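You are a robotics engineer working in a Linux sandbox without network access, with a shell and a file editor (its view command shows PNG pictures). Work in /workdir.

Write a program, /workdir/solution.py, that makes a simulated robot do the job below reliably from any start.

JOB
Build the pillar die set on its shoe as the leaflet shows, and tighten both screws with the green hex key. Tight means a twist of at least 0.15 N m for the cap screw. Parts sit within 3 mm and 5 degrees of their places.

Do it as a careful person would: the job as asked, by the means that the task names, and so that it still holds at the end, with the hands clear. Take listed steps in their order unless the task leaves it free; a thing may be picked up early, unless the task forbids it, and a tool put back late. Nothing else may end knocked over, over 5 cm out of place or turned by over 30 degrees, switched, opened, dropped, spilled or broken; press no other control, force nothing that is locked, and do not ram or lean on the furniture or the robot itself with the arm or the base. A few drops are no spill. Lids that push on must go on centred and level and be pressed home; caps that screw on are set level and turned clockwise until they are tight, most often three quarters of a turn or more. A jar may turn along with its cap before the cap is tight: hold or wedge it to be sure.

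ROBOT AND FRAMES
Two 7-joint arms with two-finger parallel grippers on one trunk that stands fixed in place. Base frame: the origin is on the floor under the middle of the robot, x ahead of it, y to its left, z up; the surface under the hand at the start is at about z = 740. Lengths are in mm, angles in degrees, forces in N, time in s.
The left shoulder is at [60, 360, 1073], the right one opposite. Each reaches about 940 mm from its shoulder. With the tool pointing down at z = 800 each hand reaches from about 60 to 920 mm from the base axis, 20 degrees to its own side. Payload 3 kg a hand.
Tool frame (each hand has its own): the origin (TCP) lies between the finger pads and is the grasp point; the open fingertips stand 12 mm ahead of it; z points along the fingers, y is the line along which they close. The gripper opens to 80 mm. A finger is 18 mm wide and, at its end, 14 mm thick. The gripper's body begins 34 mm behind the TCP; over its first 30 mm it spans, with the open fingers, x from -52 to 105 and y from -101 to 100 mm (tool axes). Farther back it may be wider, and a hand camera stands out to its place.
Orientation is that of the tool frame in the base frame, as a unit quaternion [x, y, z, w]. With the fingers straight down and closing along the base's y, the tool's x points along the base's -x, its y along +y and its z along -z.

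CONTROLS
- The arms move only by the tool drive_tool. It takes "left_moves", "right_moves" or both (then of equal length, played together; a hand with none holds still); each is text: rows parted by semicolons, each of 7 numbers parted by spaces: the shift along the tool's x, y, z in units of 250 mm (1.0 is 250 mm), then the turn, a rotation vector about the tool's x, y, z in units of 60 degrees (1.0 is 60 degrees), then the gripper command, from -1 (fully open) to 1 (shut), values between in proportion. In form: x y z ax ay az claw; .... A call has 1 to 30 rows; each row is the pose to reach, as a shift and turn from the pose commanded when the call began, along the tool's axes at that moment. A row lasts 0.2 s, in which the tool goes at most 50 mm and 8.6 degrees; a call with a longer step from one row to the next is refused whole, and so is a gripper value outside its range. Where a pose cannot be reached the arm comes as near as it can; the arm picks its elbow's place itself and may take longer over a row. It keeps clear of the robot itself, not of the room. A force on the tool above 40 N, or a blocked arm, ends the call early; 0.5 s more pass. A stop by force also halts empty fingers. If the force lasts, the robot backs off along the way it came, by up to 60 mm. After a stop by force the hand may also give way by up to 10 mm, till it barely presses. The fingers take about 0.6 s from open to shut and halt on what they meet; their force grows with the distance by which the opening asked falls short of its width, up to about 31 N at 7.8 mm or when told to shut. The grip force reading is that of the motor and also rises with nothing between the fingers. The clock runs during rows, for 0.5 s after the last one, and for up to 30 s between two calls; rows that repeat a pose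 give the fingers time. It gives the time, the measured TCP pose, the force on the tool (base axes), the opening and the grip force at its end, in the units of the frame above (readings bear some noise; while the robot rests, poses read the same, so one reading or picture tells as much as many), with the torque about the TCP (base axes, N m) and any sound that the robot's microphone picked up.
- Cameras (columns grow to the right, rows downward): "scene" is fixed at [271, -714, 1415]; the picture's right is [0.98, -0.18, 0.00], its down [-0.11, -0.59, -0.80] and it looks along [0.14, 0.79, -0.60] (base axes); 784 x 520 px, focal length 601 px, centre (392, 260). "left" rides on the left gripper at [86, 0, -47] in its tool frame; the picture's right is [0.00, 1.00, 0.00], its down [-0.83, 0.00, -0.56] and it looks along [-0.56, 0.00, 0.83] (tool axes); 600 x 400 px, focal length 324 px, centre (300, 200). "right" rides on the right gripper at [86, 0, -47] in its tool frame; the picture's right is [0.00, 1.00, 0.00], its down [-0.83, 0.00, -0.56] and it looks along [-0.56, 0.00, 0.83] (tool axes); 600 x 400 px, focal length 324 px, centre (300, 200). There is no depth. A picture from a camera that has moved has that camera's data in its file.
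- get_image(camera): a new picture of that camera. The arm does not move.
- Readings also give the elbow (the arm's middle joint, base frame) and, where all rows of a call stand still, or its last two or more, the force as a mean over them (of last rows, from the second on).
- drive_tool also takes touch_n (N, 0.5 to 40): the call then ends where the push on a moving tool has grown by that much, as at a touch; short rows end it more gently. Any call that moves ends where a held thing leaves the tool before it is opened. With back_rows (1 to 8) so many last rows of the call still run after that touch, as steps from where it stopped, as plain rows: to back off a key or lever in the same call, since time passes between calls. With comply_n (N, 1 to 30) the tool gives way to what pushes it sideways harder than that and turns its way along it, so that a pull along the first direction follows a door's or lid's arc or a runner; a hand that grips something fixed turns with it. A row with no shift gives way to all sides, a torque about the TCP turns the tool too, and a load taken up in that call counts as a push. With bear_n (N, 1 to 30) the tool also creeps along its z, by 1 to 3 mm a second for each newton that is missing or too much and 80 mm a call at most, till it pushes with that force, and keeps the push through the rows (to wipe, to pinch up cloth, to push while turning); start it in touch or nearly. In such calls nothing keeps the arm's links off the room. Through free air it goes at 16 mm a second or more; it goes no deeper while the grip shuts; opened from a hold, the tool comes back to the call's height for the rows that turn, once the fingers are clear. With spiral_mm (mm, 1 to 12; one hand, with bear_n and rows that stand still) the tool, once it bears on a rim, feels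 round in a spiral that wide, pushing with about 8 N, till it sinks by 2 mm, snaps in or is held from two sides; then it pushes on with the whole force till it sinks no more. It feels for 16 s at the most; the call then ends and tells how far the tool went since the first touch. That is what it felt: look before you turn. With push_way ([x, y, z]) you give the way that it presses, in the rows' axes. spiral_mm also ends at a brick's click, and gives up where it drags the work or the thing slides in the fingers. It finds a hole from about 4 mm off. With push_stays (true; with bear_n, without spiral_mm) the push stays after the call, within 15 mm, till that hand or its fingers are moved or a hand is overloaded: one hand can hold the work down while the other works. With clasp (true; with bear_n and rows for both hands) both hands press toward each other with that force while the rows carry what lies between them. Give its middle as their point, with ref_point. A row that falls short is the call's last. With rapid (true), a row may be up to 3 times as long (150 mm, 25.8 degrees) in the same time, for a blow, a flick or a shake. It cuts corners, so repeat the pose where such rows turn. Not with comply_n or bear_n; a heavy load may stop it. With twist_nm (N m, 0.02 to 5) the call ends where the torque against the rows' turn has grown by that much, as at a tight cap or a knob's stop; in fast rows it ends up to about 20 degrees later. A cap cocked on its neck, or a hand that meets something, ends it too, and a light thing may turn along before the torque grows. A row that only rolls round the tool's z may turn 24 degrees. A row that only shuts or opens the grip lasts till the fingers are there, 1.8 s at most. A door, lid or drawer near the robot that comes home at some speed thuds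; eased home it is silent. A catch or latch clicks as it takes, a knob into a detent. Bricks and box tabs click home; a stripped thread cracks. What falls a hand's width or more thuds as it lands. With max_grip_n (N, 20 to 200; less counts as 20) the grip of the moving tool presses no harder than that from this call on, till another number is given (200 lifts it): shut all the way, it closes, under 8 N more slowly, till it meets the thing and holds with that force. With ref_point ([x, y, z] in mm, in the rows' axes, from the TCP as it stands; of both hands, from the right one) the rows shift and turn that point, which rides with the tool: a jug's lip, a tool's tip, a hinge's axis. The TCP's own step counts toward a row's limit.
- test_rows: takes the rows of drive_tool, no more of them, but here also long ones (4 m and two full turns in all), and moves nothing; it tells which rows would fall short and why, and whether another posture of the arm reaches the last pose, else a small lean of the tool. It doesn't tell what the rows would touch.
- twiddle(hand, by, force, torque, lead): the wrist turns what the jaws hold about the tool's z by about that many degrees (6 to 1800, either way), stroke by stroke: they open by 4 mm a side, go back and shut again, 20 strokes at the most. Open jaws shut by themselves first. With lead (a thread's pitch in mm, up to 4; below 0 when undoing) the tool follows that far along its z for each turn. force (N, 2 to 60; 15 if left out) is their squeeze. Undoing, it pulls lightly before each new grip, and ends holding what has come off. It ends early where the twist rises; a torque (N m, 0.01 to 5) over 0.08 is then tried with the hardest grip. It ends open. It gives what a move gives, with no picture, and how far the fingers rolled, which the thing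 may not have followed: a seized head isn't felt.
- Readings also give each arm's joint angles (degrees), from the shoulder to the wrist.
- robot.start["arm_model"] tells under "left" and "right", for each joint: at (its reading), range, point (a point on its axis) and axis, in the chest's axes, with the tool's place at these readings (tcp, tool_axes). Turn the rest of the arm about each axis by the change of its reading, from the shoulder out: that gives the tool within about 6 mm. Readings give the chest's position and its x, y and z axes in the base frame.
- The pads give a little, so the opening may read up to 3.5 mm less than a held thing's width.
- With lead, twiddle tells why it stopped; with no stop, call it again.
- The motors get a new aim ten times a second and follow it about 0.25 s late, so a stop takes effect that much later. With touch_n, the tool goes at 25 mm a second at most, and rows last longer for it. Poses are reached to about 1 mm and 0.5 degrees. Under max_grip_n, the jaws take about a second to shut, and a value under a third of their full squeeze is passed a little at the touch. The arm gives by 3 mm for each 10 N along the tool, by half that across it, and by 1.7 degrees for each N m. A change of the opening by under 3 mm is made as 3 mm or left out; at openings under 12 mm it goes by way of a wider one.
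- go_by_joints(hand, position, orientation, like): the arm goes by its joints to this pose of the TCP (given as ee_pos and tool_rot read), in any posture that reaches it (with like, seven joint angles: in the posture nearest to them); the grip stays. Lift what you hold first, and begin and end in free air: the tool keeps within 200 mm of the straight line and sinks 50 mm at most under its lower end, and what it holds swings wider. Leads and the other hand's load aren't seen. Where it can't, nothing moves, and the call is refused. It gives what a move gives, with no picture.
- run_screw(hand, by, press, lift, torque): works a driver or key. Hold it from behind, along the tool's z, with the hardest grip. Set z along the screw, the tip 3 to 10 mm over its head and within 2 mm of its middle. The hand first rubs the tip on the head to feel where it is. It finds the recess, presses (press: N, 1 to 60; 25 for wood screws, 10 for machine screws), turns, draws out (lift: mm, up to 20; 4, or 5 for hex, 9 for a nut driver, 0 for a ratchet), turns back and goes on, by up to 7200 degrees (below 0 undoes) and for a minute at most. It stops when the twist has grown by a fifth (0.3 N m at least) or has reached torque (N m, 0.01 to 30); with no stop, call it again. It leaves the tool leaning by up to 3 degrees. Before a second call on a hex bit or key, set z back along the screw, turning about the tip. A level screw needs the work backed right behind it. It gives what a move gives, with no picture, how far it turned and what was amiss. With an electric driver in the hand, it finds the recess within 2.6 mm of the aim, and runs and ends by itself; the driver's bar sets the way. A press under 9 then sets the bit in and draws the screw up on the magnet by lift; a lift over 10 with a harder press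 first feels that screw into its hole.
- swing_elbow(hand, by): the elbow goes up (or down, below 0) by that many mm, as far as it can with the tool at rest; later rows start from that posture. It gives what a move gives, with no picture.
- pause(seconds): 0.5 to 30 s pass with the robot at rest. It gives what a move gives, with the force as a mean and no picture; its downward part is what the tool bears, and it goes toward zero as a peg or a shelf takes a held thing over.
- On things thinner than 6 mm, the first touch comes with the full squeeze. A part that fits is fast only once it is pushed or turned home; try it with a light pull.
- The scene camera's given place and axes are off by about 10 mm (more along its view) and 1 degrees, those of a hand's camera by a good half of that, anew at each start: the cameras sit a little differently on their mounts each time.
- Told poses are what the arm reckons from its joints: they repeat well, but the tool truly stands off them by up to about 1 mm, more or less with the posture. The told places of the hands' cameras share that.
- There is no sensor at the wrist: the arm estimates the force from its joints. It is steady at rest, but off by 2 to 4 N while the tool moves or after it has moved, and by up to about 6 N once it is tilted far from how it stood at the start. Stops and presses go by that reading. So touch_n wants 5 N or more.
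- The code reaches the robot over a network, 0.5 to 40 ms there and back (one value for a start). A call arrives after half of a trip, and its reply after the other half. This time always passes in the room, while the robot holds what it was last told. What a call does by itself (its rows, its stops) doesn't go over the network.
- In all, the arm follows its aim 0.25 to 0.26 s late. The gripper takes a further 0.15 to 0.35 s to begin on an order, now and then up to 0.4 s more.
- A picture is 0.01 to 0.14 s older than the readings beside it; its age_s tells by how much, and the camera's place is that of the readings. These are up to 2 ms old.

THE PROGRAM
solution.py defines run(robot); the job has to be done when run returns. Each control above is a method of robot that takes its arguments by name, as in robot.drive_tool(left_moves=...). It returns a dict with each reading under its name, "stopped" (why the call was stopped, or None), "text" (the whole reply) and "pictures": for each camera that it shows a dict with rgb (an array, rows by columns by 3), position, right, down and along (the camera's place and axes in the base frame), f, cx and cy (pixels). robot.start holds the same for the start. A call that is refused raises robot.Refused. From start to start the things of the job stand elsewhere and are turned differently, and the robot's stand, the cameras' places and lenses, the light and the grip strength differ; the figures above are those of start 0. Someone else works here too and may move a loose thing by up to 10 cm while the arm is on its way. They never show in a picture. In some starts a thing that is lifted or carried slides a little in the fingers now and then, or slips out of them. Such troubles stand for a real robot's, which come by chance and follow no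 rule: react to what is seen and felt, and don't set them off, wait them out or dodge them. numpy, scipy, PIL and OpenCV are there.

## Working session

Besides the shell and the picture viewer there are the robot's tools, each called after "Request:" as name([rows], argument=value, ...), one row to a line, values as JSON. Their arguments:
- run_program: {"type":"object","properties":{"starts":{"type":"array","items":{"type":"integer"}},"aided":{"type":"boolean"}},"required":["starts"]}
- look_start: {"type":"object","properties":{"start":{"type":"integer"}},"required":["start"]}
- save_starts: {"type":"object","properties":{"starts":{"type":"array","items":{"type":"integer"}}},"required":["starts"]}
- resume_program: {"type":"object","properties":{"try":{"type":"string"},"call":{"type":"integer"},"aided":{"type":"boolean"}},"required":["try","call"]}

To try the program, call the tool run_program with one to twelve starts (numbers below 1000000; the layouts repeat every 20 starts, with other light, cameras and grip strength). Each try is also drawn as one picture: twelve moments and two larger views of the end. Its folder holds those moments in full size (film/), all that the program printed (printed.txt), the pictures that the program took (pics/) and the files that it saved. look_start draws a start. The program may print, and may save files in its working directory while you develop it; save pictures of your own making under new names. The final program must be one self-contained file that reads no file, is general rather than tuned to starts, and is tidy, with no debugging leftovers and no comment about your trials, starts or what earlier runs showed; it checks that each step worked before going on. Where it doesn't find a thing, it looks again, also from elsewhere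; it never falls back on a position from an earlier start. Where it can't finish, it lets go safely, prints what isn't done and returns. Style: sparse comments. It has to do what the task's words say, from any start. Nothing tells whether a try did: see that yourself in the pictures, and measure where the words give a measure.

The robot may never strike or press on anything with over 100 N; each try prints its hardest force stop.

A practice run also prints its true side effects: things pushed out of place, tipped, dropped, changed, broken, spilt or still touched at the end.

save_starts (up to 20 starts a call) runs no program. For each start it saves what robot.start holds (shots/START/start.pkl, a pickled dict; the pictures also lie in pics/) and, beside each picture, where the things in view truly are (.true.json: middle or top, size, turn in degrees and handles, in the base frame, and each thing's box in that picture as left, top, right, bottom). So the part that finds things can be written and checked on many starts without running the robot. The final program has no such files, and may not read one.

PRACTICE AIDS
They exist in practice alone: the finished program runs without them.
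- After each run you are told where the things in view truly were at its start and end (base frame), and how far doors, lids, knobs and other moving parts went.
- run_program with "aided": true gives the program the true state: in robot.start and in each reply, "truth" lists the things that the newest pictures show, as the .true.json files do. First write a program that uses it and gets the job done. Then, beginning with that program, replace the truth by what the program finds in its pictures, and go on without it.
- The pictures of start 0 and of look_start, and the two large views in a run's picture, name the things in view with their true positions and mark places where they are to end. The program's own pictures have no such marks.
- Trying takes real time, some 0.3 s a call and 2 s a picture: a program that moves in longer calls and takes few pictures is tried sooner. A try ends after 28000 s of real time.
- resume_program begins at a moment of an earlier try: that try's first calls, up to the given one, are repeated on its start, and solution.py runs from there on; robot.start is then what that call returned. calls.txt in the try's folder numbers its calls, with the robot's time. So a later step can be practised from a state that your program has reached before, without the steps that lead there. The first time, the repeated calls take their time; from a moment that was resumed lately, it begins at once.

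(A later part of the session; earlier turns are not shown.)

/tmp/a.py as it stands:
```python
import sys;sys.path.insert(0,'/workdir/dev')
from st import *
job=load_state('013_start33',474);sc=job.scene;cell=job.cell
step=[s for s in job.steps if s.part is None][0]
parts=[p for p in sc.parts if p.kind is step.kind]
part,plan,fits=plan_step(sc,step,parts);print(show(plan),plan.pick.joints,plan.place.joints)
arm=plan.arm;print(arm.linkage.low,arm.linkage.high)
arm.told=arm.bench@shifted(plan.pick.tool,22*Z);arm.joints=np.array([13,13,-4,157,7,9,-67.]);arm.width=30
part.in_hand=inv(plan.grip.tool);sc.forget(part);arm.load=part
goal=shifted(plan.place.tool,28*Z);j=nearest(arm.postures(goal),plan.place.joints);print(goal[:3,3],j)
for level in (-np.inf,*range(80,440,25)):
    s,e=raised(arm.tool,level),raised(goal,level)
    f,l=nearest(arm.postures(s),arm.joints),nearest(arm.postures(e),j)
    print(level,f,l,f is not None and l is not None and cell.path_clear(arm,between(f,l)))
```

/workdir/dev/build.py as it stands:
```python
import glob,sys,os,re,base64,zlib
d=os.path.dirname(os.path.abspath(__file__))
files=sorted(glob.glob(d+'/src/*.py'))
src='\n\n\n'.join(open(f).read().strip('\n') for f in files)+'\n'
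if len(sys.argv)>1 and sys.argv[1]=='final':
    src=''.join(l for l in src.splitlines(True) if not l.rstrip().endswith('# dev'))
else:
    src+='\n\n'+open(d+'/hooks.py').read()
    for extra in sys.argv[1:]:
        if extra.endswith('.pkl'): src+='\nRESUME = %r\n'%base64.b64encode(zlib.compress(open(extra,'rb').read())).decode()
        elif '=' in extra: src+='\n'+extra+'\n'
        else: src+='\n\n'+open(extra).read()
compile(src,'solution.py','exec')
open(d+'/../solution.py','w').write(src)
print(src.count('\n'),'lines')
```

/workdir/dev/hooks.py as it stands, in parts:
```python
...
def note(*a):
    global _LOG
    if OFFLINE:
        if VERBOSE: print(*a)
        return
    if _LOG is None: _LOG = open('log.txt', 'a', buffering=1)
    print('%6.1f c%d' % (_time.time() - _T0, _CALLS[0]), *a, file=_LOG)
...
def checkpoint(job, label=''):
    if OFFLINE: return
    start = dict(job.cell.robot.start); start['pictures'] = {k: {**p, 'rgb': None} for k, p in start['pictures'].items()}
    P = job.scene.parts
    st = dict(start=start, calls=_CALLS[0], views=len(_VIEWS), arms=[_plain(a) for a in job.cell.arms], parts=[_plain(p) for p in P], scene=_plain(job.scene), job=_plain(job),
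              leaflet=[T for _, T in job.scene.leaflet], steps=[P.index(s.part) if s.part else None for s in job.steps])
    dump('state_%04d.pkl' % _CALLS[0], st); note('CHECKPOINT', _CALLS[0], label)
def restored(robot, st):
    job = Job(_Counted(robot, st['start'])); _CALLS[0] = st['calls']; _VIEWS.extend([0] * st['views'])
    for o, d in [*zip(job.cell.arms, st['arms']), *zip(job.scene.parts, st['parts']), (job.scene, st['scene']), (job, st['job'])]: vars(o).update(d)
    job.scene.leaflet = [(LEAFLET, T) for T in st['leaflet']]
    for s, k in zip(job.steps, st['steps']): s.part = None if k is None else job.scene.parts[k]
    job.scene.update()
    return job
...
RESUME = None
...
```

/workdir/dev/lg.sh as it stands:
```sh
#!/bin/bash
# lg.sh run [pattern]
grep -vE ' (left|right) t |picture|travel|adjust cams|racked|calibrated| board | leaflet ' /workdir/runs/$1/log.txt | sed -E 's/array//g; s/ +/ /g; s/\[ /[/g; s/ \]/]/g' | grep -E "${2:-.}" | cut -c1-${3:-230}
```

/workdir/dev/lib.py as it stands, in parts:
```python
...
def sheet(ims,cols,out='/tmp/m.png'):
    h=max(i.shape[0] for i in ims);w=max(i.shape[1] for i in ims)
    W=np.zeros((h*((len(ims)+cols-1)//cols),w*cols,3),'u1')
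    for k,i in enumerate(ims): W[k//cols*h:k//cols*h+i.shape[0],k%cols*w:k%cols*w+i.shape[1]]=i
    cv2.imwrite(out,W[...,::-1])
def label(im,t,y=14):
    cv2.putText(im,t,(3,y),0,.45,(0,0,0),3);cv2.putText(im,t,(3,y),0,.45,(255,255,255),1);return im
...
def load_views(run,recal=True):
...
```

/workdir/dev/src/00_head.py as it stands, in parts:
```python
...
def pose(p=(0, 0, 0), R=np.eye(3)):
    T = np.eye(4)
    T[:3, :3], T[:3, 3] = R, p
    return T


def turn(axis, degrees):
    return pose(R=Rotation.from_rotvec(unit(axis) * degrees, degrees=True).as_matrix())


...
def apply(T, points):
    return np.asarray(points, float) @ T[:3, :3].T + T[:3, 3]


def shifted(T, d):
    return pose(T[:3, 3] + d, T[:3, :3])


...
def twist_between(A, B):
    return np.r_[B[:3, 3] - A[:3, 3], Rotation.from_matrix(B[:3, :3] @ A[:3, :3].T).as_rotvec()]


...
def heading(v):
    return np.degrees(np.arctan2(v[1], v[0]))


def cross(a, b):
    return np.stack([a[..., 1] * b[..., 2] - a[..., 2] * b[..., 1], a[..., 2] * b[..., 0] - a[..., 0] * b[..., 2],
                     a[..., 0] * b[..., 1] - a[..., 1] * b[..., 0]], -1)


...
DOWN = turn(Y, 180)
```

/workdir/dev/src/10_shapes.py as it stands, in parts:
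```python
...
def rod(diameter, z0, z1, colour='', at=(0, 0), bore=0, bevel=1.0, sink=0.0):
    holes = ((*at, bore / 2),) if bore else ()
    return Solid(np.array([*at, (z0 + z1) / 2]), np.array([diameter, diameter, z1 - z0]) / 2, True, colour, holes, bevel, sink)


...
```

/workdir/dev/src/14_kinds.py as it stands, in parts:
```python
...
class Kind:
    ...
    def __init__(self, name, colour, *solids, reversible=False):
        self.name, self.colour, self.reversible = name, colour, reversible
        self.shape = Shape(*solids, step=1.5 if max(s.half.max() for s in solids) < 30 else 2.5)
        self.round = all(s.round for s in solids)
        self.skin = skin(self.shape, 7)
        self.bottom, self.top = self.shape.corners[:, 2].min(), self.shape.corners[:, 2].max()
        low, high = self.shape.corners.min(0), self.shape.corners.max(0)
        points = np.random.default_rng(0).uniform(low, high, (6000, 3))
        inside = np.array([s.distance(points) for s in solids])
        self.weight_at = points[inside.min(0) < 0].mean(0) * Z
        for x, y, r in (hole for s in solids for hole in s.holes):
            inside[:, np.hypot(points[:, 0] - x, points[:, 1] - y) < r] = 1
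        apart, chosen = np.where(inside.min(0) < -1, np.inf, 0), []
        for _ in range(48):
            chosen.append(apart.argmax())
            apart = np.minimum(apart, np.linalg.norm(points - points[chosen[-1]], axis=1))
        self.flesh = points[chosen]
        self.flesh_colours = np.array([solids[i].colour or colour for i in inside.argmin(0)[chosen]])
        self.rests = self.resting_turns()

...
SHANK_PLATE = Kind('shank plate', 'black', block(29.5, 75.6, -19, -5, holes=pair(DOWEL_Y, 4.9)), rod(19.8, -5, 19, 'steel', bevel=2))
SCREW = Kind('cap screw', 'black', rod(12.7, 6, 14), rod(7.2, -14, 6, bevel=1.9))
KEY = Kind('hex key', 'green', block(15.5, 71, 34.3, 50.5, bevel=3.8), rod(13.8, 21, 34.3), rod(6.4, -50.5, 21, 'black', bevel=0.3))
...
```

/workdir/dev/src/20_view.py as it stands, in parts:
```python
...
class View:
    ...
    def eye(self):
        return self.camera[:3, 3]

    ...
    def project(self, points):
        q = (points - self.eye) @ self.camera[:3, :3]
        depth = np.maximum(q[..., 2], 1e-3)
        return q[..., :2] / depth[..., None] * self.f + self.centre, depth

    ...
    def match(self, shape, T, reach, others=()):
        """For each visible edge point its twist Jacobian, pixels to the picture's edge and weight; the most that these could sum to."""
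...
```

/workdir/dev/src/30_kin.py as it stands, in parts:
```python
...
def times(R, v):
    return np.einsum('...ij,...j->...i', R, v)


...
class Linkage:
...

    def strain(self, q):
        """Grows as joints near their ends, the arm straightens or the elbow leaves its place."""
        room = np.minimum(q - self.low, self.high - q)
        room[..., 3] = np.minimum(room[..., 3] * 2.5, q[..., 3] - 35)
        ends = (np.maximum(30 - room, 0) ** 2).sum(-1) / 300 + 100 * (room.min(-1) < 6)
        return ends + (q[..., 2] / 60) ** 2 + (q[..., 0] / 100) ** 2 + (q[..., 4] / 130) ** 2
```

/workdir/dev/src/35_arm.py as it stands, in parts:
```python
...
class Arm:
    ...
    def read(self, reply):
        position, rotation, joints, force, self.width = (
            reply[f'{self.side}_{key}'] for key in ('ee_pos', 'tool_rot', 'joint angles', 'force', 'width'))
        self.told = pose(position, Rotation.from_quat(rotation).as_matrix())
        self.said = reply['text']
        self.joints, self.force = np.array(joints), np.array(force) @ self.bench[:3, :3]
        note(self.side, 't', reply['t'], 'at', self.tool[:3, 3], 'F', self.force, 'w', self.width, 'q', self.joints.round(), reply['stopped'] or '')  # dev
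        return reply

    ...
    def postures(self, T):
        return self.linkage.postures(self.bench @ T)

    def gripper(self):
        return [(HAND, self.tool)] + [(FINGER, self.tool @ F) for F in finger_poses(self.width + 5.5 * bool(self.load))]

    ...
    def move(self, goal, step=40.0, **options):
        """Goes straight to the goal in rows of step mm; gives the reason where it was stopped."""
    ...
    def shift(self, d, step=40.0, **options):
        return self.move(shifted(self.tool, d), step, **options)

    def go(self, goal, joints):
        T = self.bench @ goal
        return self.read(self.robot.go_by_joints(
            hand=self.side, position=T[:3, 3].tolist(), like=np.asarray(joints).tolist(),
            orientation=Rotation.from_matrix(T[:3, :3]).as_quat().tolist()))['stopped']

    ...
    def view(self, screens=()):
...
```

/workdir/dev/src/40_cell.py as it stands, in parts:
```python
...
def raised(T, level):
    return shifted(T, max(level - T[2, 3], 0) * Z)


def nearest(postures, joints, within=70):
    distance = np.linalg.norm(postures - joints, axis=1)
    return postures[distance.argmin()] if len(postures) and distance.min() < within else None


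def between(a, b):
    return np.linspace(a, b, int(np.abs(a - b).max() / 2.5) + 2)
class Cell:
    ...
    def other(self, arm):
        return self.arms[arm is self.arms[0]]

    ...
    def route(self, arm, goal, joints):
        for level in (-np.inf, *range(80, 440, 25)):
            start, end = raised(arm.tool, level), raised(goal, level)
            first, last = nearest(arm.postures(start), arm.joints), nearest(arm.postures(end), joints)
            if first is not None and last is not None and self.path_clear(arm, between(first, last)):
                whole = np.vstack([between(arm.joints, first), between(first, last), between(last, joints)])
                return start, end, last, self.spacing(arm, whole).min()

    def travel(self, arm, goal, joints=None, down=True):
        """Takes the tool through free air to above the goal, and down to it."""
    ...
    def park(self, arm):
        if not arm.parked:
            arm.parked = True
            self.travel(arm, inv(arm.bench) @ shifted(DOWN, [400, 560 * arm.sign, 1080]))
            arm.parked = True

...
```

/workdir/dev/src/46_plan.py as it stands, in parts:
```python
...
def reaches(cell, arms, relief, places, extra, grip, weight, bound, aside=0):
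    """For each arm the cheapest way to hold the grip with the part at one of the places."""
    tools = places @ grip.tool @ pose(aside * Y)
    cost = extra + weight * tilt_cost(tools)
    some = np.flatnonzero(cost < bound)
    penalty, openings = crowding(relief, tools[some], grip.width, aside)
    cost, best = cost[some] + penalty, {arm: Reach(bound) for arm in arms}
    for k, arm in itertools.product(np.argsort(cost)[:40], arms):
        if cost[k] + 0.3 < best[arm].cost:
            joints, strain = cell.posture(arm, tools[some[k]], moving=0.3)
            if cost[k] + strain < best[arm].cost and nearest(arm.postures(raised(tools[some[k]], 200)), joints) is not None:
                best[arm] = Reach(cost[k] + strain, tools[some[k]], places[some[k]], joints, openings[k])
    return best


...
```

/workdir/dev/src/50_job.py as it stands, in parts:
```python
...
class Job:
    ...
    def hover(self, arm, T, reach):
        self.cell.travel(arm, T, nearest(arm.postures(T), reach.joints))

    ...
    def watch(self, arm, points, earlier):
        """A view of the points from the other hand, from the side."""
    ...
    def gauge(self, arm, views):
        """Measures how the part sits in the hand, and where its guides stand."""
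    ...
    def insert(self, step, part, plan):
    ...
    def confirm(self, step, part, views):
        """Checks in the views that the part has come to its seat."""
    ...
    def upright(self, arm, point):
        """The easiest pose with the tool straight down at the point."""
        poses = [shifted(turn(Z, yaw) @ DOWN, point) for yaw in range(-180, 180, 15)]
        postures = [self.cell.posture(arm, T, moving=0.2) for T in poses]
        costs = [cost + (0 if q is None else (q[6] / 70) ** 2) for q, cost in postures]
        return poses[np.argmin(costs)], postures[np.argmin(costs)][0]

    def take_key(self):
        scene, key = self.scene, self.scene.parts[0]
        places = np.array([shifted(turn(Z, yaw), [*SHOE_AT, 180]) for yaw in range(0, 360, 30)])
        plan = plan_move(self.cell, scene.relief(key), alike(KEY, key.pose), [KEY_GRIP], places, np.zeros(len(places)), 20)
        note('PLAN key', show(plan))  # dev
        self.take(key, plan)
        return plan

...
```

```bash
cd /workdir/runs && for d in 009* 013*; do echo $d $(stat -c '%y' $d/log.txt | cut -c12-19) $(tail -1 $d/log.txt | cut -c1-12) $(tail -1 $d/calls.txt); done; grep -E 'SCREWED|confirm cap|PLAN key' 013_start0/log.txt | cut -c1-420; nproc; free -m
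```

```text
009_start40 06:42:31 216.5 calib 59 89.4 s get_image
009_start41 06:41:19 220.3 calib 59 91.0 s get_image
009_start43 06:42:16 197.6 calib 59 85.4 s get_image
009_start46 06:43:07 165.5 calib 59 78.9 s get_image
009_start48 06:43:22 168.6 calib 59 86.7 s get_image
009_start50 06:41:16 218.2 calib 60 86.5 s get_image
009_start53 06:42:24 198.2 calib 59 82.2 s get_image
009_start55 06:41:12 213.1 calib 59 86.7 s get_image
009_start56 06:41:15 215.9 calib 59 83.8 s get_image
009_start59 06:42:25 206.3 calib 59 86.2 s get_image
013_start0 08:44:49 3645.3 c708 708 1281.2 s go_by_joints
013_start33 08:07:14 485 705.5 s drive_tool
1474.0 c561 confirm cap screw on the left 0.46 [-24.47  27.63 105.29] lean [0.38 1.15] yaw -0.6 profile [(99, 0.25), (101, 0.32), (105, 0.46), (109, 0.22), (112, 0.26), (113, 0.26), (117, 0.26)]
1611.4 c623 confirm cap screw on the right 0.54 [-24.41 -26.54 105.37] lean [ 1.38 -1.09] yaw -0.3 profile [(100, 0.42), (101, 0.31), (105, 0.54), (109, 0.26), (113, 0.31), (115, 0.25), (117, 0.28)]
1611.5 c623 PLAN key  0.4 r g0.0 w16 pick 0.1  -1/-180 o30 place 0.3   0/  90 [-25   0 180] t0
2042.8 c643 SCREWED ['t: 975.6', 'turned: 634.0'] tip [-25.47  24.97 121.61]
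2056.5 c649 confirm cap screw on the left 0.57 [-24.92  26.72 102.09] lean [0.33 0.03] yaw -1.6 profile [(99, 0.45), (102, 0.57), (102, 0.57), (109, 0.34), (110, 0.26), (114, 0.3), (117, 0.28)]
2409.2 c651 SCREWED ['t: 1034.5', 'turned: 171.0'] tip [-24.97  27.11 116.77]
2425.2 c657 confirm cap screw on the left 0.56 [-24.95  26.81 100.19] lean [ 0.56 -0.03] yaw -1.8 profile [(100, 0.56), (100, 0.55), (107, 0.32), (108, 0.34), (113, 0.31), (113, 0.32), (118, 0.24)]
2696.2 c659 SCREWED ['t: 1079.4', 'turned: 208.0', 'stopped: the twist has grown'] tip [-24.15  27.   110.14]
2728.7 c665 confirm cap screw on the left 0.55 [-24.27  26.44  99.34] lean [0.36 0.21] yaw -3.9 profile [(99, 0.55), (99, 0.54), (107, 0.36), (108, 0.35), (111, 0.34), (112, 0.34), (118, 0.2)]
2862.0 c667 SCREWED ['t: 1105.3', 'turned: 5.0', 'stopped: the twist has grown'] tip [-24.33  27.1  109.72]
2889.8 c673 confirm cap screw on the left 0.57 [-24.16  26.38  99.33] lean [0.11 0.28] yaw -4.3 profile [(99, 0.57), (99, 0.55), (107, 0.36), (108, 0.33), (112, 0.34), (112, 0.33), (118, 0.25)]
3362.2 c683 SCREWED ['t: 1185.8', 'turned: 0.0', 'stopped: the bit has found no recess'] tip [-25.36 -24.81 118.97]
3372.3 c689 confirm cap screw on the right 0.47 [-27.92 -28.47 104.11] lean [-0.25 -0.77] yaw -4.3 profile [(98, 0.36), (104, 0.47), (105, 0.46), (110, 0.45), (111, 0.37), (116, 0.27), (116, 0.29)]
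3565.1 c691 SCREWED ['t: 1249.1', 'turned: 679.0'] tip [-28.24 -28.17 122.26]
3577.1 c697 confirm cap screw on the right 0.62 [-26.93 -27.69 101.77] lean [1.18 0.12] yaw -4.3 profile [(101, 0.46), (102, 0.62), (106, 0.38), (108, 0.36), (110, 0.36), (114, 0.27), (116, 0.25)]
3628.1 c699 SCREWED ['t: 1269.0', 'turned: 0.0', 'stopped: the bit has found no recess'] tip [-27.09 -27.01 118.3 ]
3636.6 c705 confirm cap screw on the right 0.62 [-27.07 -27.84 101.46] lean [ 1.6  -0.41] yaw -4.1 profile [(101, 0.46), (101, 0.62), (106, 0.43), (108, 0.24), (111, 0.28), (113, 0.32), (117, 0.25)]
2
               total        used        free      shared  buff/cache   available
Mem:            3984         330        3562          13         313        3654
Swap:              0           0           0
```

```bash
cd /workdir/runs && python3 - <<'E'
import re,collections
for run in ['013_start0']:
    calls={}
    for l in open(run+'/calls.txt'):
        m=re.match(r'(\d+) ([\d.]+) s (\w+)',l)
        if m: calls[int(m[1])]=(float(m[2]),m[3])
    first={};last={}
    for l in open(run+'/log.txt'):
        m=re.match(r'\s*([\d.]+) c(\d+)',l)
        if m: first.setdefault(int(m[2]),float(m[1]));last[int(m[2])]=float(m[1])
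    tot=collections.Counter();sim=collections.Counter();n=collections.Counter();cpu=0
    for c in range(2,624):
        if c in first and c-1 in last:
            k=calls[c][1];tot[k]+=first[c]-last[c-1];n[k]+=1;sim[k]+=calls[c][0]-calls[c-1][0];cpu+=last[c]-first[c]
    print({k:(n[k],round(tot[k]),round(sim[k])) for k in tot},cpu)
    for c in range(230,256): print(c,calls[c],round(first[c]-last[c-1],1),round(last[c]-first[c],1))
E
```

```text
{'go_by_joints': (92, 347, 263), 'pause': (137, 159, 138), 'get_image': (119, 105, 0), 'drive_tool': (274, 892, 481)} 105.20000000000056
230 (322.4, 'drive_tool') 1.1 0.0
231 (323.5, 'drive_tool') 3.5 0.0
232 (325.1, 'drive_tool') 4.2 0.0
233 (327.3, 'go_by_joints') 2.9 0.0
234 (328.4, 'drive_tool') 1.3 0.0
235 (330.4, 'go_by_joints') 2.3 0.0
236 (332.3, 'drive_tool') 1.9 0.0
237 (333.3, 'pause') 0.9 0.0
238 (333.3, 'get_image') 1.0 0.5
239 (337.0, 'go_by_joints') 4.2 0.0
240 (338.0, 'pause') 0.9 0.0
241 (338.0, 'get_image') 1.2 0.2
242 (339.5, 'drive_tool') 1.8 0.0
243 (340.4, 'drive_tool') 1.0 0.0
244 (343.1, 'drive_tool') 11.1 0.0
245 (345.1, 'drive_tool') 8.5 0.0
246 (346.1, 'pause') 0.8 0.0
247 (347.6, 'drive_tool') 1.2 0.0
248 (348.7, 'drive_tool') 0.9 0.0
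249 (349.7, 'pause') 0.9 0.0
250 (349.7, 'get_image') 0.8 0.0
251 (350.7, 'pause') 1.1 0.0
252 (350.7, 'get_image') 0.8 0.6
253 (352.1, 'drive_tool') 1.4 0.0
254 (353.0, 'drive_tool') 1.3 0.0
255 (354.8, 'go_by_joints') 1.6 0.0
```

```bash
cd /workdir/dev && grep -n -A14 'c642 ' ../runs/013_start0/log.txt | cut -c1-200 | head -40; ls ../runs/013_start0/pics | tail -5; R=30 N=380 C=4 RAW=1 python3 sk.py 013_start0 -18 -17 -16 -15
```

```text
1018:1660.2 c642 right t 914.4 at [-24.02  26.77 217.36] F [0.1 0.7 0.7] w 15.6 q [ 37.  12.   6. 119.  -2.  49.  -1.] 
1019-2042.8 c643 right t 975.6 at [-25.82  24.77 214.26] F [-0.1 -0.4  0.2] w 15.6 q [ 39.  12.   4. 120.  -0.  49.  79.] 
1020-2042.8 c643 SCREWED ['t: 975.6', 'turned: 634.0'] tip [-25.47  24.97 121.61]
1021-2046.7 c644 right t 977.1 at [-26.64  25.49 235.86] F [ 1.1  0.8 -0.8] w 15.6 q [ 35.  10.   9. 118.  -1.  52.  80.] 
1022-2051.6 c645 right t 980.1 at [-24.03  26.98 226.86] F [ 0.4  0.2 -0.8] w 15.6 q [ 28.  12.  16. 118.  -4.  51.   1.] 
1023-2052.6 c646 right t 981.1 at [-23.93  26.88 226.96] F [ 0.5  0.2 -0.8] w 15.6 q [ 28.  12.  16. 118.  -4.  51.   1.] 
1024-2053.5 c647 picture 122 right
1025-2054.7 c648 left t 982.1 at [-63.82 207.63 242.85] F [ 0.7 -0.2 -1.1] w 26.9 q [  12.  -21.   -0.  157.   53.   43. -108.] 
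1026-2055.5 c649 picture 123 left
1027-2055.5 c649    in hand 0.73 [-0.19  0.32 -0.34  0.13  0.15 -0.19]
1028-2055.9 c649    adjust cams [(122, array([ 0.35, -0.38, -0.06,  0.12,  0.03,  0.07])), (123, array([-0.39,  0.12,  0.73,  0.06, -0.08,  0.04]))]
1029-2055.9 c649    refit [(' plate', 0.8, 0.4), (' plate', 0.6, 1.3)]
1030-2055.9 c649    gauged [0.64, 0.76] [ 0.03  0.18 -0.96  0.29  0.1  -0.76]
1031-2056.0 c649    adjust cams [(122, array([ 0.01,  0.04,  0.15, -0.01,  0.02, -0.01])), (123, array([ 0.03, -0.07,  0.  ,  0.01, -0.  , -0.  ]))]
1032-2056.5 c649    adjust cams [(122, array([-0.12, -0.22, -0.17,  0.03, -0.04,  0.01])), (123, array([-0.16, -0.07,  0.14,  0.02, -0.01,  0.02]))]
754_left.png
760_right.json
760_right.png
762_left.json
762_left.png
55 sketches
```

View /tmp/m.png

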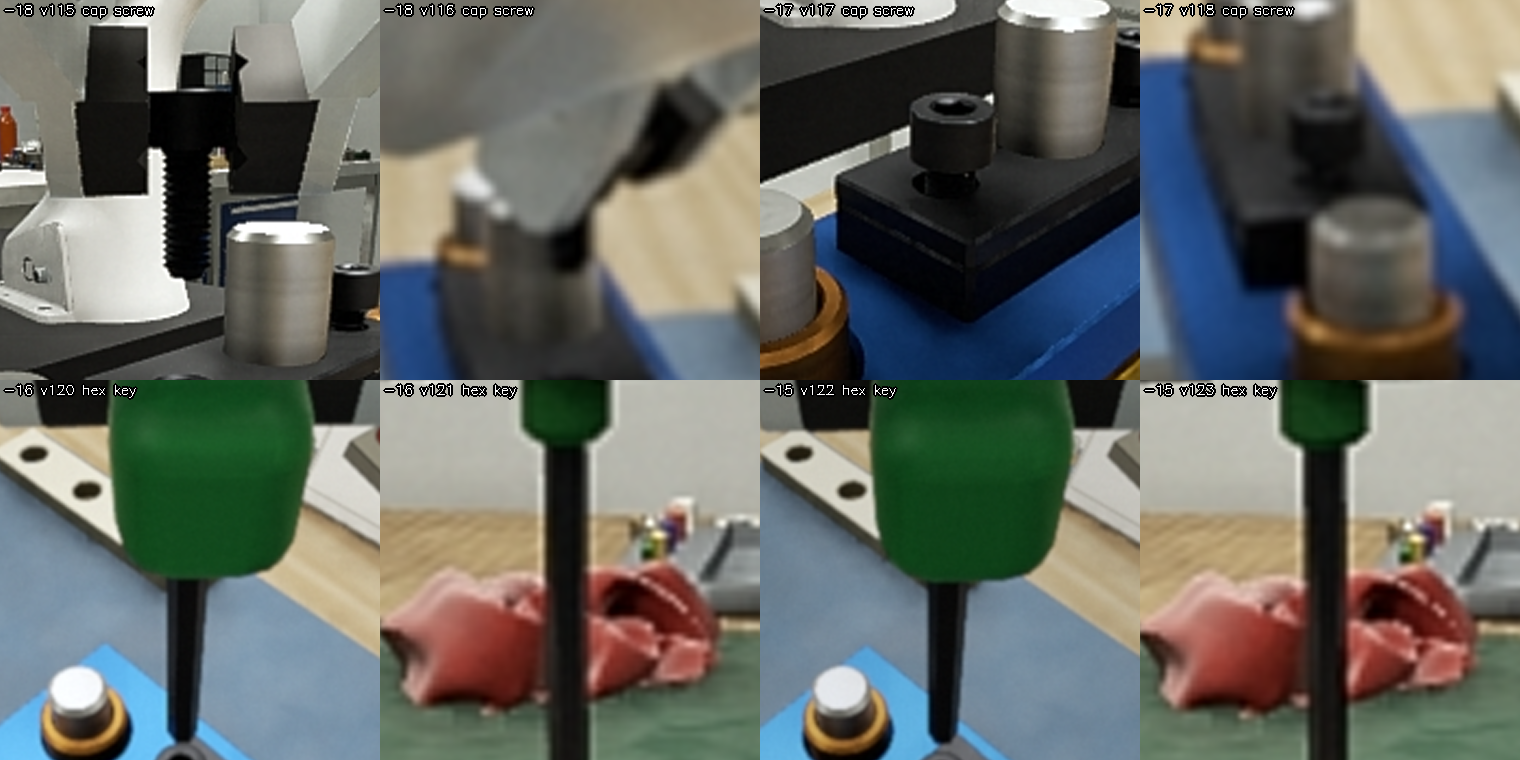

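```bash
cd /workdir/dev && cat > /tmp/b.py <<'E'
import sys;sys.path.insert(0,'/workdir/dev')
from lib import *
vs={v.index:v for v in load_views('013_start0')}
ims=[]
for i,y in ((120,27),(121,27),(122,27),(123,27),(126,27),(127,27),(130,-27),(131,-27)):
    v=vs[i];uv,d=v.project(np.array([-25,y,120.]));r=int(22*v.f/d);u,w=uv.astype(int)
    im=cv2.resize(v.rgb[max(w-r,0):w+r,u-r:u+r],(380,380),interpolation=cv2.INTER_CUBIC)
    im=(np.clip(im/255,0,1)**0.6*255).astype('u1')
    ims.append(label(np.ascontiguousarray(im[::-1,::-1]),f'v{i} d{d:.0f}'))
sheet(ims,4)
E
python3 /tmp/b.py
```

```text
(no output)
```

View /tmp/m.png

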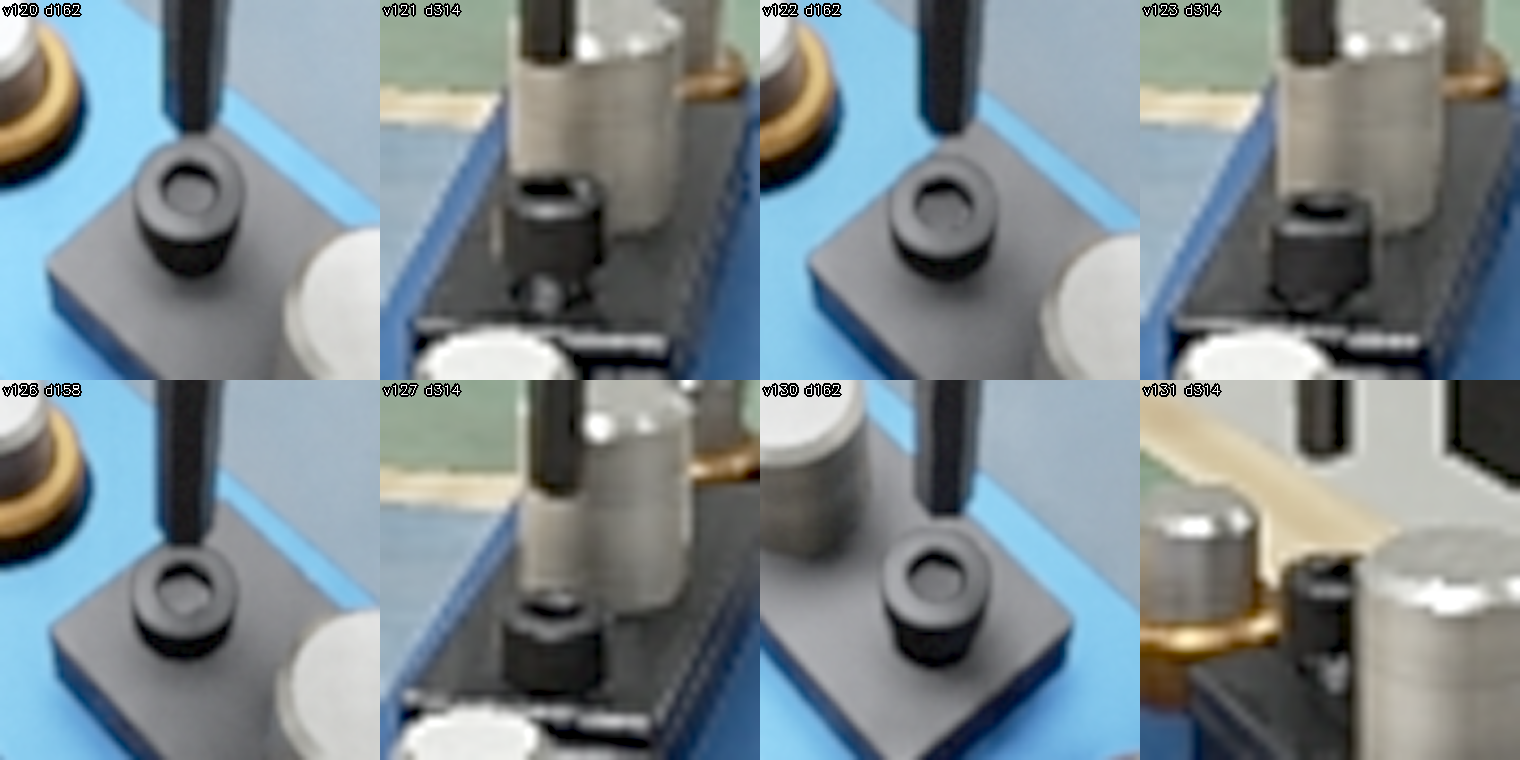

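```bash
cd /workdir/dev && python3 - <<'E'
import re
def sub(f,a,b,n=1):
    s=open('src/'+f).read(); assert s.count(a)>=1,(f,a); open('src/'+f,'w').write(s.replace(a,b) if n==0 else s.replace(a,b,n))
sub('14_kinds.py',"""        for x, y, r in (hole for s in solids for hole in s.holes):
            inside[:, np.hypot(points[:, 0] - x, points[:, 1] - y) < r] = 1
""","""        for row, s in zip(inside, solids):
            for x, y, r in s.holes:
                row[np.hypot(points[:, 0] - x, points[:, 1] - y) < r] = 1
""")
sub('14_kinds.py',"rod(12.7, 6, 14), rod(7.2","rod(12.7, 6, 14, bore=6.8), rod(7.2")
sub('30_kin.py','''    def strain(self, q):''','''    def follow(self, q, T):
        """The joint angles at which the arm, coming from q, puts the tool at T; None where it can't."""
        for _ in range(30):
            frames = self.frames(q)
            tool = pose(*frames[7][::-1]) @ self.tool
            miss = twist_between(tool, T) * np.repeat([1, 300], 3)
            if np.linalg.norm(miss) < 1:
                return q
            R, t = (np.array(column) for column in zip(*frames[:7]))
            axes = times(R, self.axes)
            J = np.c_[cross(axes, tool[:3, 3] - times(R, self.points) - t), 300 * axes].T
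            step = np.degrees(J.T @ np.linalg.solve(J @ J.T + 100 * np.eye(6), miss))
            q = np.clip(q + step * min(1, 12 / np.abs(step).max()), self.low + 3, self.high - 3)

    def strain(self, q):''')
sub('35_arm.py','''    def gripper(self):''','''    def follow(self, joints, T):
        return self.linkage.follow(joints, self.bench @ T)

    def gripper(self):''')
sub('35_arm.py','''    def go(self, goal''','''    def roll(self, degrees, step, pivot, **options):
        """Rolls the tool about its z through the pivot, in rows of step degrees."""
        n = int(np.ceil(abs(degrees) / step))
        rows = [[0, 0, 0, 0, 0, degrees * k / n / 60, self.claw] for k in range(1, n + 1)]
        return self.rows(rows, ref_point=pivot.tolist(), **options)['stopped']

    def go(self, goal''')
sub('35_arm.py','''        self.said = reply['text']
''','''        self.said, self.torque = reply['text'], reply[self.side + '_wrist_torque'][2]
''')
sub('40_cell.py','''def nearest(postures, joints, within=70):
    distance = np.linalg.norm(postures - joints, axis=1)
    return postures[distance.argmin()] if len(postures) and distance.min() < within else None


''','')
sub('40_cell.py',"nearest(arm.postures(start), arm.joints), nearest(arm.postures(end), joints)","arm.follow(arm.joints, start), arm.follow(joints, end)")
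sub('46_plan.py',"nearest(arm.postures(raised(tools[some[k]], 200)), joints) is not None","arm.follow(joints, raised(tools[some[k]], 200)) is not None")
sub('50_job.py',"nearest(arm.postures(T), reach.joints)","arm.follow(reach.joints, T)")
E
cat > t_screw.py <<'E'
def run(robot):
    try:
        job = restored(robot, _pickle.loads(_zlib.decompress(_b64.b64decode(RESUME))))
        cell, scene = job.cell, job.scene
        plan = job.take_key(); arm = plan.arm; key = arm.load
        tip = lambda: apply(key.in_hand, KEY.bottom * Z)
        def say(what):
            note('S', what, 'tip', apply(arm.tool, tip()), 'over', round(apply(arm.tool, tip())[2] - head()[2], 2), 'F', arm.force, 'M', arm.torque, 'yaw', round(heading(arm.tool[:3, 0]), 1), 'q7', arm.joints[6], 'w', arm.width,
                 [l for l in arm.said.splitlines() if not l.startswith(('left_', 'right_', 'chest'))])
        def tool_at(yaw, height):
            T = turn(Z, yaw) @ DOWN
            return shifted(T, head() + height * Z - apply(T, tip()))
        def refind(views):
            screw.fitted, T0, screw.pose = False, screw.pose, None
            job.gauge(arm, views)
            job.confirm(step, screw, views)
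        for step in job.steps[-2:]:
            screw = step.part
            head = lambda: apply(screw.pose, SCREW.top * Z)
            T, joints = job.upright(arm, head() + 105 * Z)
            yaw = heading(-T[:3, 0]) + joints[6] + 45
            joints = arm.follow(joints, tool_at(yaw, 15))
            cell.travel(arm, tool_at(yaw, 15), joints)
            own = [arm.view()]
            if step is job.steps[-2]:
                side = job.watch(arm, head() + np.outer([-4, 0, 10, 20, 40], Z), own)
                job.gauge(arm, own + side)
                cell.park(cell.other(arm))
            arm.roll(-120, 23, tip()); yaw += 120
            say('rolled')
            refind(own + [arm.view()])
            for stroke in range(7):
                arm.move(tool_at(yaw, 2.5), 5, touch_n=8); say('over')
                arm.view()
                arm.move(tool_at(yaw, -4), 1, touch_n=6); say('down')
                arm.roll(70, 5, tip(), bear_n=7, twist_nm=0.1); say('first')
                arm.view()
                before = heading(arm.tool[:3, 0])
                stopped = arm.roll(170, 10, tip(), bear_n=7, twist_nm=0.1); say('second')
                arm.view()
                arm.shift(12 * Z, 3); say('out')
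                views = [arm.view()]
                arm.roll(-((yaw - heading(-arm.tool[:3, 0])) % 360), 23, tip()); say('back')
                refind(views + [arm.view()])
                checkpoint(job, 'stroke')
                if stopped or screw.pose[2, 3] < 100.6: break
            arm.shift(25 * Z)
    except Exception:
        note(_tb.format_exc()); print('FAILED')
E
export OMP_NUM_THREADS=1; python3 - <<'E'
s=open('/tmp/a.py').read().replace('nearest(arm.postures(goal),plan.place.joints)','arm.follow(plan.place.joints,goal)').replace('nearest(arm.postures(s),arm.joints),nearest(arm.postures(e),j)','arm.follow(arm.joints,s),arm.follow(j,e)')
exec(s)
t=time.time();arm.follow(j,raised(goal,300));print(time.time()-t)
E
python3 build.py t_screw.py ../runs/013_start0/state_0623.pkl; grep -n '^62[2-4] ' ../runs/013_start0/calls.txt
```

```text
 1.1 r g0.7 w30 pick 0.9   0/  69 o44 place 0.2   0/  90 [-24  -1 110] t0 [  8.38  18.13  -0.69 155.66   2.25   6.25 -63.5 ] [ 21.67   4.8    8.58 150.75  -1.59  24.54 -58.5 ]
[-164.  -99. -164.    6. -164.  -33. -209.] [164.  99. 164. 174. 164. 179. 119.]
[-24.35  -0.79 135.  ] [ 21.5    0.14   9.04 150.65   0.07  29.24 -59.69]
-inf [ 13.34  13.5   -4.66 156.72   6.48   9.92 -66.55] [ 21.5    0.14   9.04 150.65   0.07  29.24 -59.69] False
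80 [ 16.3    4.72  -8.58 158.13   2.48  17.26 -63.6 ] [ 21.5    0.14   9.04 150.65   0.07  29.24 -59.69] False
105 [ 17.23  -0.39 -10.15 158.5   -0.24  21.91 -61.66] [ 21.5    0.14   9.04 150.65   0.07  29.24 -59.69] False
130 [ 17.24  -5.14 -10.49 158.41  -2.02  26.7  -60.4 ] [ 21.5    0.14   9.04 150.65   0.07  29.24 -59.69] False
155 [ 17.68  -9.63 -11.14 157.98  -3.47  31.55 -59.34] [ 21.57  -3.07   9.12 150.43   1.08  32.62 -60.42] True
180 [ 17.26 -13.69 -10.75 157.17  -4.21  36.42 -58.79] [ 21.5   -6.61   9.22 149.6    1.85  36.96 -60.99] True
205 [ 17.02 -17.34 -10.41 156.02  -4.64  41.19 -58.42] [ 21.3   -9.9    9.39 148.57   2.53  41.25 -61.51] True
230 [ 16.87 -20.68 -10.06 154.6   -4.85  45.93 -58.18] [ 21.41 -12.84   9.2  147.2    2.93  45.54 -61.84] True
255 [ 16.76 -23.31  -9.73 152.74  -4.93  50.42 -58.02] [ 21.47 -15.41   9.   145.55   3.2   49.75 -62.09] True
280 [ 16.72 -25.62  -9.4  150.65  -4.91  54.81 -57.92] [ 21.47 -17.62   8.82 143.62   3.36  53.88 -62.27] True
305 [ 16.69 -27.51  -9.08 148.27  -4.83  59.08 -57.87] [ 21.48 -19.46   8.62 141.39   3.44  57.94 -62.39] True
330 [ 16.7  -28.99  -8.78 145.65  -4.72  63.18 -57.85] [ 21.47 -20.95   8.41 138.92   3.46  61.89 -62.48] True
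355 [ 16.73 -30.1   -8.49 142.79  -4.57  67.15 -57.84] [ 21.43 -22.1    8.22 136.2    3.45  65.76 -62.53] True
380 [ 16.77 -30.84  -8.23 139.66  -4.41  71.02 -57.86] [ 21.4  -22.93   8.04 133.21   3.39  69.58 -62.55] True
405 [ 16.81 -31.26  -7.99 136.33  -4.25  74.77 -57.9 ] [ 21.35 -23.45   7.87 129.99   3.32  73.31 -62.55] True
430 [ 16.87 -31.37  -7.77 132.78  -4.09  78.42 -57.94] [ 21.3  -23.67   7.71 126.55   3.23  76.97 -62.53] True
0.0010800361633300781
1914 lines
622:622 884.1 s pause
623:623 884.1 s get_image
624:624 885.9 s drive_tool
```

Request:
resume_program(try="013_start0", call=623)

```text
start 0: the program ran to its end; ended at 999 s after 79 calls; force stops 0; side effects: pillar key is still touched; picture: runs/014_start0/film.png
truly, at the start (base frame, mm): guide pillar middle [607.0, 272.0, 809.0], turned -90.0 degrees; dowel middle [607.0, 187.0, 775.0], turned -90.0 degrees; urethane spring middle [551.0, 255.0, 777.0], turned -169.0 degrees; guide bush middle [407.0, 268.0, 767.0], turned -123.0 degrees; guide pillar middle [607.0, 227.0, 809.0], turned -90.0 degrees; dowel middle [607.0, 153.0, 775.0], turned -90.0 degrees; urethane spring middle [487.0, 209.0, 777.0], turned 63.0 degrees; guide bush middle [565.0, 139.0, 767.0], turned -100.0 degrees; die plate middle [372.0, -14.0, 757.0], turned -104.0 degrees; die button middle [387.0, 90.0, 762.0], turned 75.0 degrees; stripper bridge middle [518.0, -290.0, 757.0], turned 58.0 degrees; blue top plate middle [597.0, 10.0, 759.0], turned -90.0 degrees; headed punch middle [387.0, -133.0, 774.0], turned -57.0 degrees; shank plate middle [432.0, -221.0, 771.0], turned -1.0 degrees; cap screw middle [616.0, 121.0, 757.0], turned -75.0 degrees; cap screw middle [627.0,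 -105.0, 757.0], turned -142.0 degrees
truly, at the end (base frame, mm): guide pillar middle [480.0, -54.0, 811.0], turned -165.0 degrees; urethane spring middle [480.0, 74.0, 799.0], turned -120.0 degrees; guide bush middle [481.0, -53.0, 839.0], turned 161.0 degrees; guide pillar middle [480.0, 74.0, 811.0], turned -136.0 degrees; urethane spring middle [480.0, -54.0, 799.0], turned -1.0 degrees; guide bush middle [481.0, 75.0, 839.0], turned -68.0 degrees; die plate middle [480.0, 10.0, 780.0], turned 89.0 degrees; blue top plate middle [481.0, 11.0, 837.0], turned -90.0 degrees; shank plate middle [481.0, 10.0, 863.0], turned 90.0 degrees; cap screw middle [481.0, -16.0, 855.0], turned -151.0 degrees; cap screw middle [481.0, 38.0, 857.0], turned -57.0 degrees; green hex key middle [482.0, -16.0, 952.0], turned 24.0 degrees; die shoe middle [480.0, 10.0, 763.0], turned -90.0 degrees; pillar set board middle [505.0, 10.0, 763.0], turned -90.0 degrees; pillar die set leaflet middle [801.0, 115.0, 873.0], turned -89.0 degrees
```

```bash
cd /workdir/dev && ./lg.sh 014_start0 ' S |confirm|gauged|Trace|Error' 250
```

```text
1325.8 c641 gauged [0.55, 0.71] [-0.54 0.39 -0.56 -0.85 0.56 -0.1]
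1332.8 c643 S rolled tip [-25.69 26.51 134.76] over 15.57 F [1.4 0.7 -0.1] M -0.01 yaw 28.2 q7 -160.4 w 15.6 ['t: 916.1', "right joints allow a turn about the tool's z of: [280.0, -50.0]"]
1336.6 c645 gauged [0.26, 0.68] [1.35 -0.11 -1.08 0.39 -0.48 -0.27]
1337.3 c645 confirm cap screw on the left 0.58 [-24.22 27.89 104.69] lean [0.3 0.07] yaw -0.3 profile [(100, 0.35), (102, 0.45), (105, 0.58), (105, 0.56), (112, 0.35), (112, 0.33), (118, 0.2)]
1341.4 c646 S over tip [-23.5 27.94 121.83] over 3.13 F [1.5 1.2 0.6] M 0.08 yaw 28.7 q7 -160.8 w 15.6 ['t: 920.8', "right joints allow a turn about the tool's z of: [290.0, -50.0]"]
1350.8 c649 S down tip [-23.5 27.84 116.13] over -2.57 F [0.8 0.1 3.5] M 0.2 yaw 28.7 q7 -160.6 w 15.6 ['t: 923.9', "right joints allow a turn about the tool's z of: [290.0, -50.0]"]
1381.4 c650 S first tip [-23.55 27.06 115.83] over -2.86 F [1.09 -0.59 6.8] M -0.01 yaw -40.9 q7 -92.4 w 15.6 ['t: 927.2', "right joints allow a turn about the tool's z of: [220.0, -120.0]"]
1398.7 c653 S second tip [-23.56 26.95 115.93] over -2.76 F [0.3 1. 1.8] M 0.07 yaw -51.3 q7 -82.0 w 15.6 ['t: 929.3', "right joints allow a turn about the tool's z of: [210.0, -130.0]", 'stopped in row 3 (right hand): the torque grew by the amount a
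1411.8 c656 S out tip [-23.87 27.16 127.93] over 9.24 F [1.6 0.4 -1.2] M -0.11 yaw -51.4 q7 -82.3 w 15.6 ['t: 931.8', "right joints allow a turn about the tool's z of: [200.0, -130.0]"]
1416.1 c659 S back tip [-23.31 27.67 127.53] over 8.83 F [1.7 0.5 0.8] M -0.18 yaw 28.0 q7 -160.0 w 15.6 ['t: 934.1', "right joints allow a turn about the tool's z of: [280.0, -50.0]"]
1419.5 c661 gauged [0.38, 0.67] [-0.82 0.03 0.29 0.09 -0.05 -0.17]
1420.2 c661 confirm cap screw on the left 0.52 [-24.06 27.88 103.93] lean [-0.67 0.02] yaw -0.3 profile [(98, 0.39), (103, 0.49), (104, 0.52), (110, 0.33), (111, 0.36), (113, 0.25), (118, 0.19)]
1434.5 c667 S rolled tip [-23.02 -26.72 134.5] over 15.19 F [1.2 0.4 0.1] M -0.05 yaw 23.3 q7 -163.0 w 15.6 ['t: 945.9', "right joints allow a turn about the tool's z of: [280.0, -40.0]"]
1438.1 c669 gauged [0.31, 0.67] [-0.05 -0.13 -0.06 -0. 0.08 0.14]
1438.8 c669 confirm cap screw on the right 0.58 [-24.19 -26.43 104.72] lean [0.78 0.53] yaw -0.1 profile [(100, 0.38), (102, 0.46), (105, 0.58), (108, 0.41), (112, 0.36), (113, 0.37), (118, 0.2)]
1443.0 c670 S over tip [-23.84 -26.02 121.85] over 3.13 F [0.6 0.4 0.9] M 0.11 yaw 24.2 q7 -163.0 w 15.6 ['t: 950.6', "right joints allow a turn about the tool's z of: [280.0, -40.0]"]
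1456.3 c673 S down tip [-24.23 -26.43 116.15] over -2.57 F [0.7 -1.2 3.4] M 0.14 yaw 24.2 q7 -162.9 w 15.6 ['t: 953.8', "right joints allow a turn about the tool's z of: [280.0, -50.0]"]
1487.2 c674 S first tip [-24.02 -26.37 115.85] over -2.87 F [-0.11 -0.99 7.5] M 0.02 yaw -46.0 q7 -92.9 w 15.6 ['t: 957.2', "right joints allow a turn about the tool's z of: [210.0, -120.0]"]
1533.5 c677 S second tip [-23.77 -26.6 115.25] over -3.46 F [1.39 0.11 6.4] M -0.11 yaw 144.1 q7 76.2 w 15.6 ['t: 962.5', "right joints allow a turn about the tool's z of: [40.0, -290.0]"]
1548.9 c680 S out tip [-23.68 -26.49 124.65] over 5.94 F [1.5 0.5 -0.5] M -0.14 yaw 144.1 q7 76.1 w 15.6 ['t: 965.1', "right joints allow a turn about the tool's z of: [40.0, -280.0]"]
1557.1 c683 S back tip [-23.36 -27.41 124.65] over 5.94 F [1.4 0.6 0.4] M 0.08 yaw 23.3 q7 -161.4 w 15.6 ['t: 968.8', "right joints allow a turn about the tool's z of: [280.0, -50.0]"]
1561.1 c685 gauged [0.33, 0.66] [-0.54 -0.23 0. 0.19 -0.31 -0.24]
1561.8 c685 confirm cap screw on the right 0.46 [-24.27 -26.07 103.78] lean [0.85 0.06] yaw -0.3 profile [(99, 0.32), (103, 0.45), (104, 0.46), (110, 0.36), (111, 0.38), (112, 0.32), (117, 0.21)]
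1566.9 c686 S over tip [-24.51 -26.36 120.54] over 2.76 F [0.8 0.3 0.9] M 0.17 yaw 23.8 q7 -161.8 w 15.6 ['t: 973.1', "right joints allow a turn about the tool's z of: [280.0, -50.0]"]
1585.1 c689 S down tip [-25.17 -26.52 115.34] over -2.44 F [-1.7 0.2 3.6] M 0.1 yaw 24.4 q7 -162.7 w 15.6 ['t: 976.2', "right joints allow a turn about the tool's z of: [280.0, -50.0]"]
1629.6 c690 S first tip [-24.09 -25.51 114.76] over -3.02 F [-0.41 1.11 6.9] M -0.02 yaw -45.8 q7 -93.8 w 15.6 ['t: 979.9', "right joints allow a turn about the tool's z of: [210.0, -120.0]"]
1714.8 c693 S second tip [-22.96 -26.67 114.24] over -3.54 F [1.7 0.7 1.] M 0.18 yaw 144.3 q7 75.0 w 15.6 ['t: 988.1', "right joints allow a turn about the tool's z of: [40.0, -290.0]", 'stopped in row 17 (right hand): the torque grew by the amount a
1729.7 c696 S out tip [-22.88 -26.66 126.34] over 8.56 F [0.9 1.2 -0.7] M -0.15 yaw 144.3 q7 75.0 w 15.6 ['t: 990.6', "right joints allow a turn about the tool's z of: [40.0, -280.0]"]
1736.9 c699 S back tip [-23.39 -26.39 125.74] over 7.96 F [0.4 1.3 -0.7] M -0.01 yaw 23.4 q7 -162.2 w 15.6 ['t: 994.5', "right joints allow a turn about the tool's z of: [280.0, -40.0]"]
1740.6 c701 gauged [0.36, 0.67] [-0.49 -0.22 -0.06 0.25 -0.35 0.14]
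1741.4 c701 confirm cap screw on the right 0.52 [-24.33 -25.9 102.9] lean [1.28 0.08] yaw -0.3 profile [(100, 0.35), (103, 0.52), (103, 0.51), (109, 0.34), (110, 0.35), (112, 0.28), (118, 0.21)]
```

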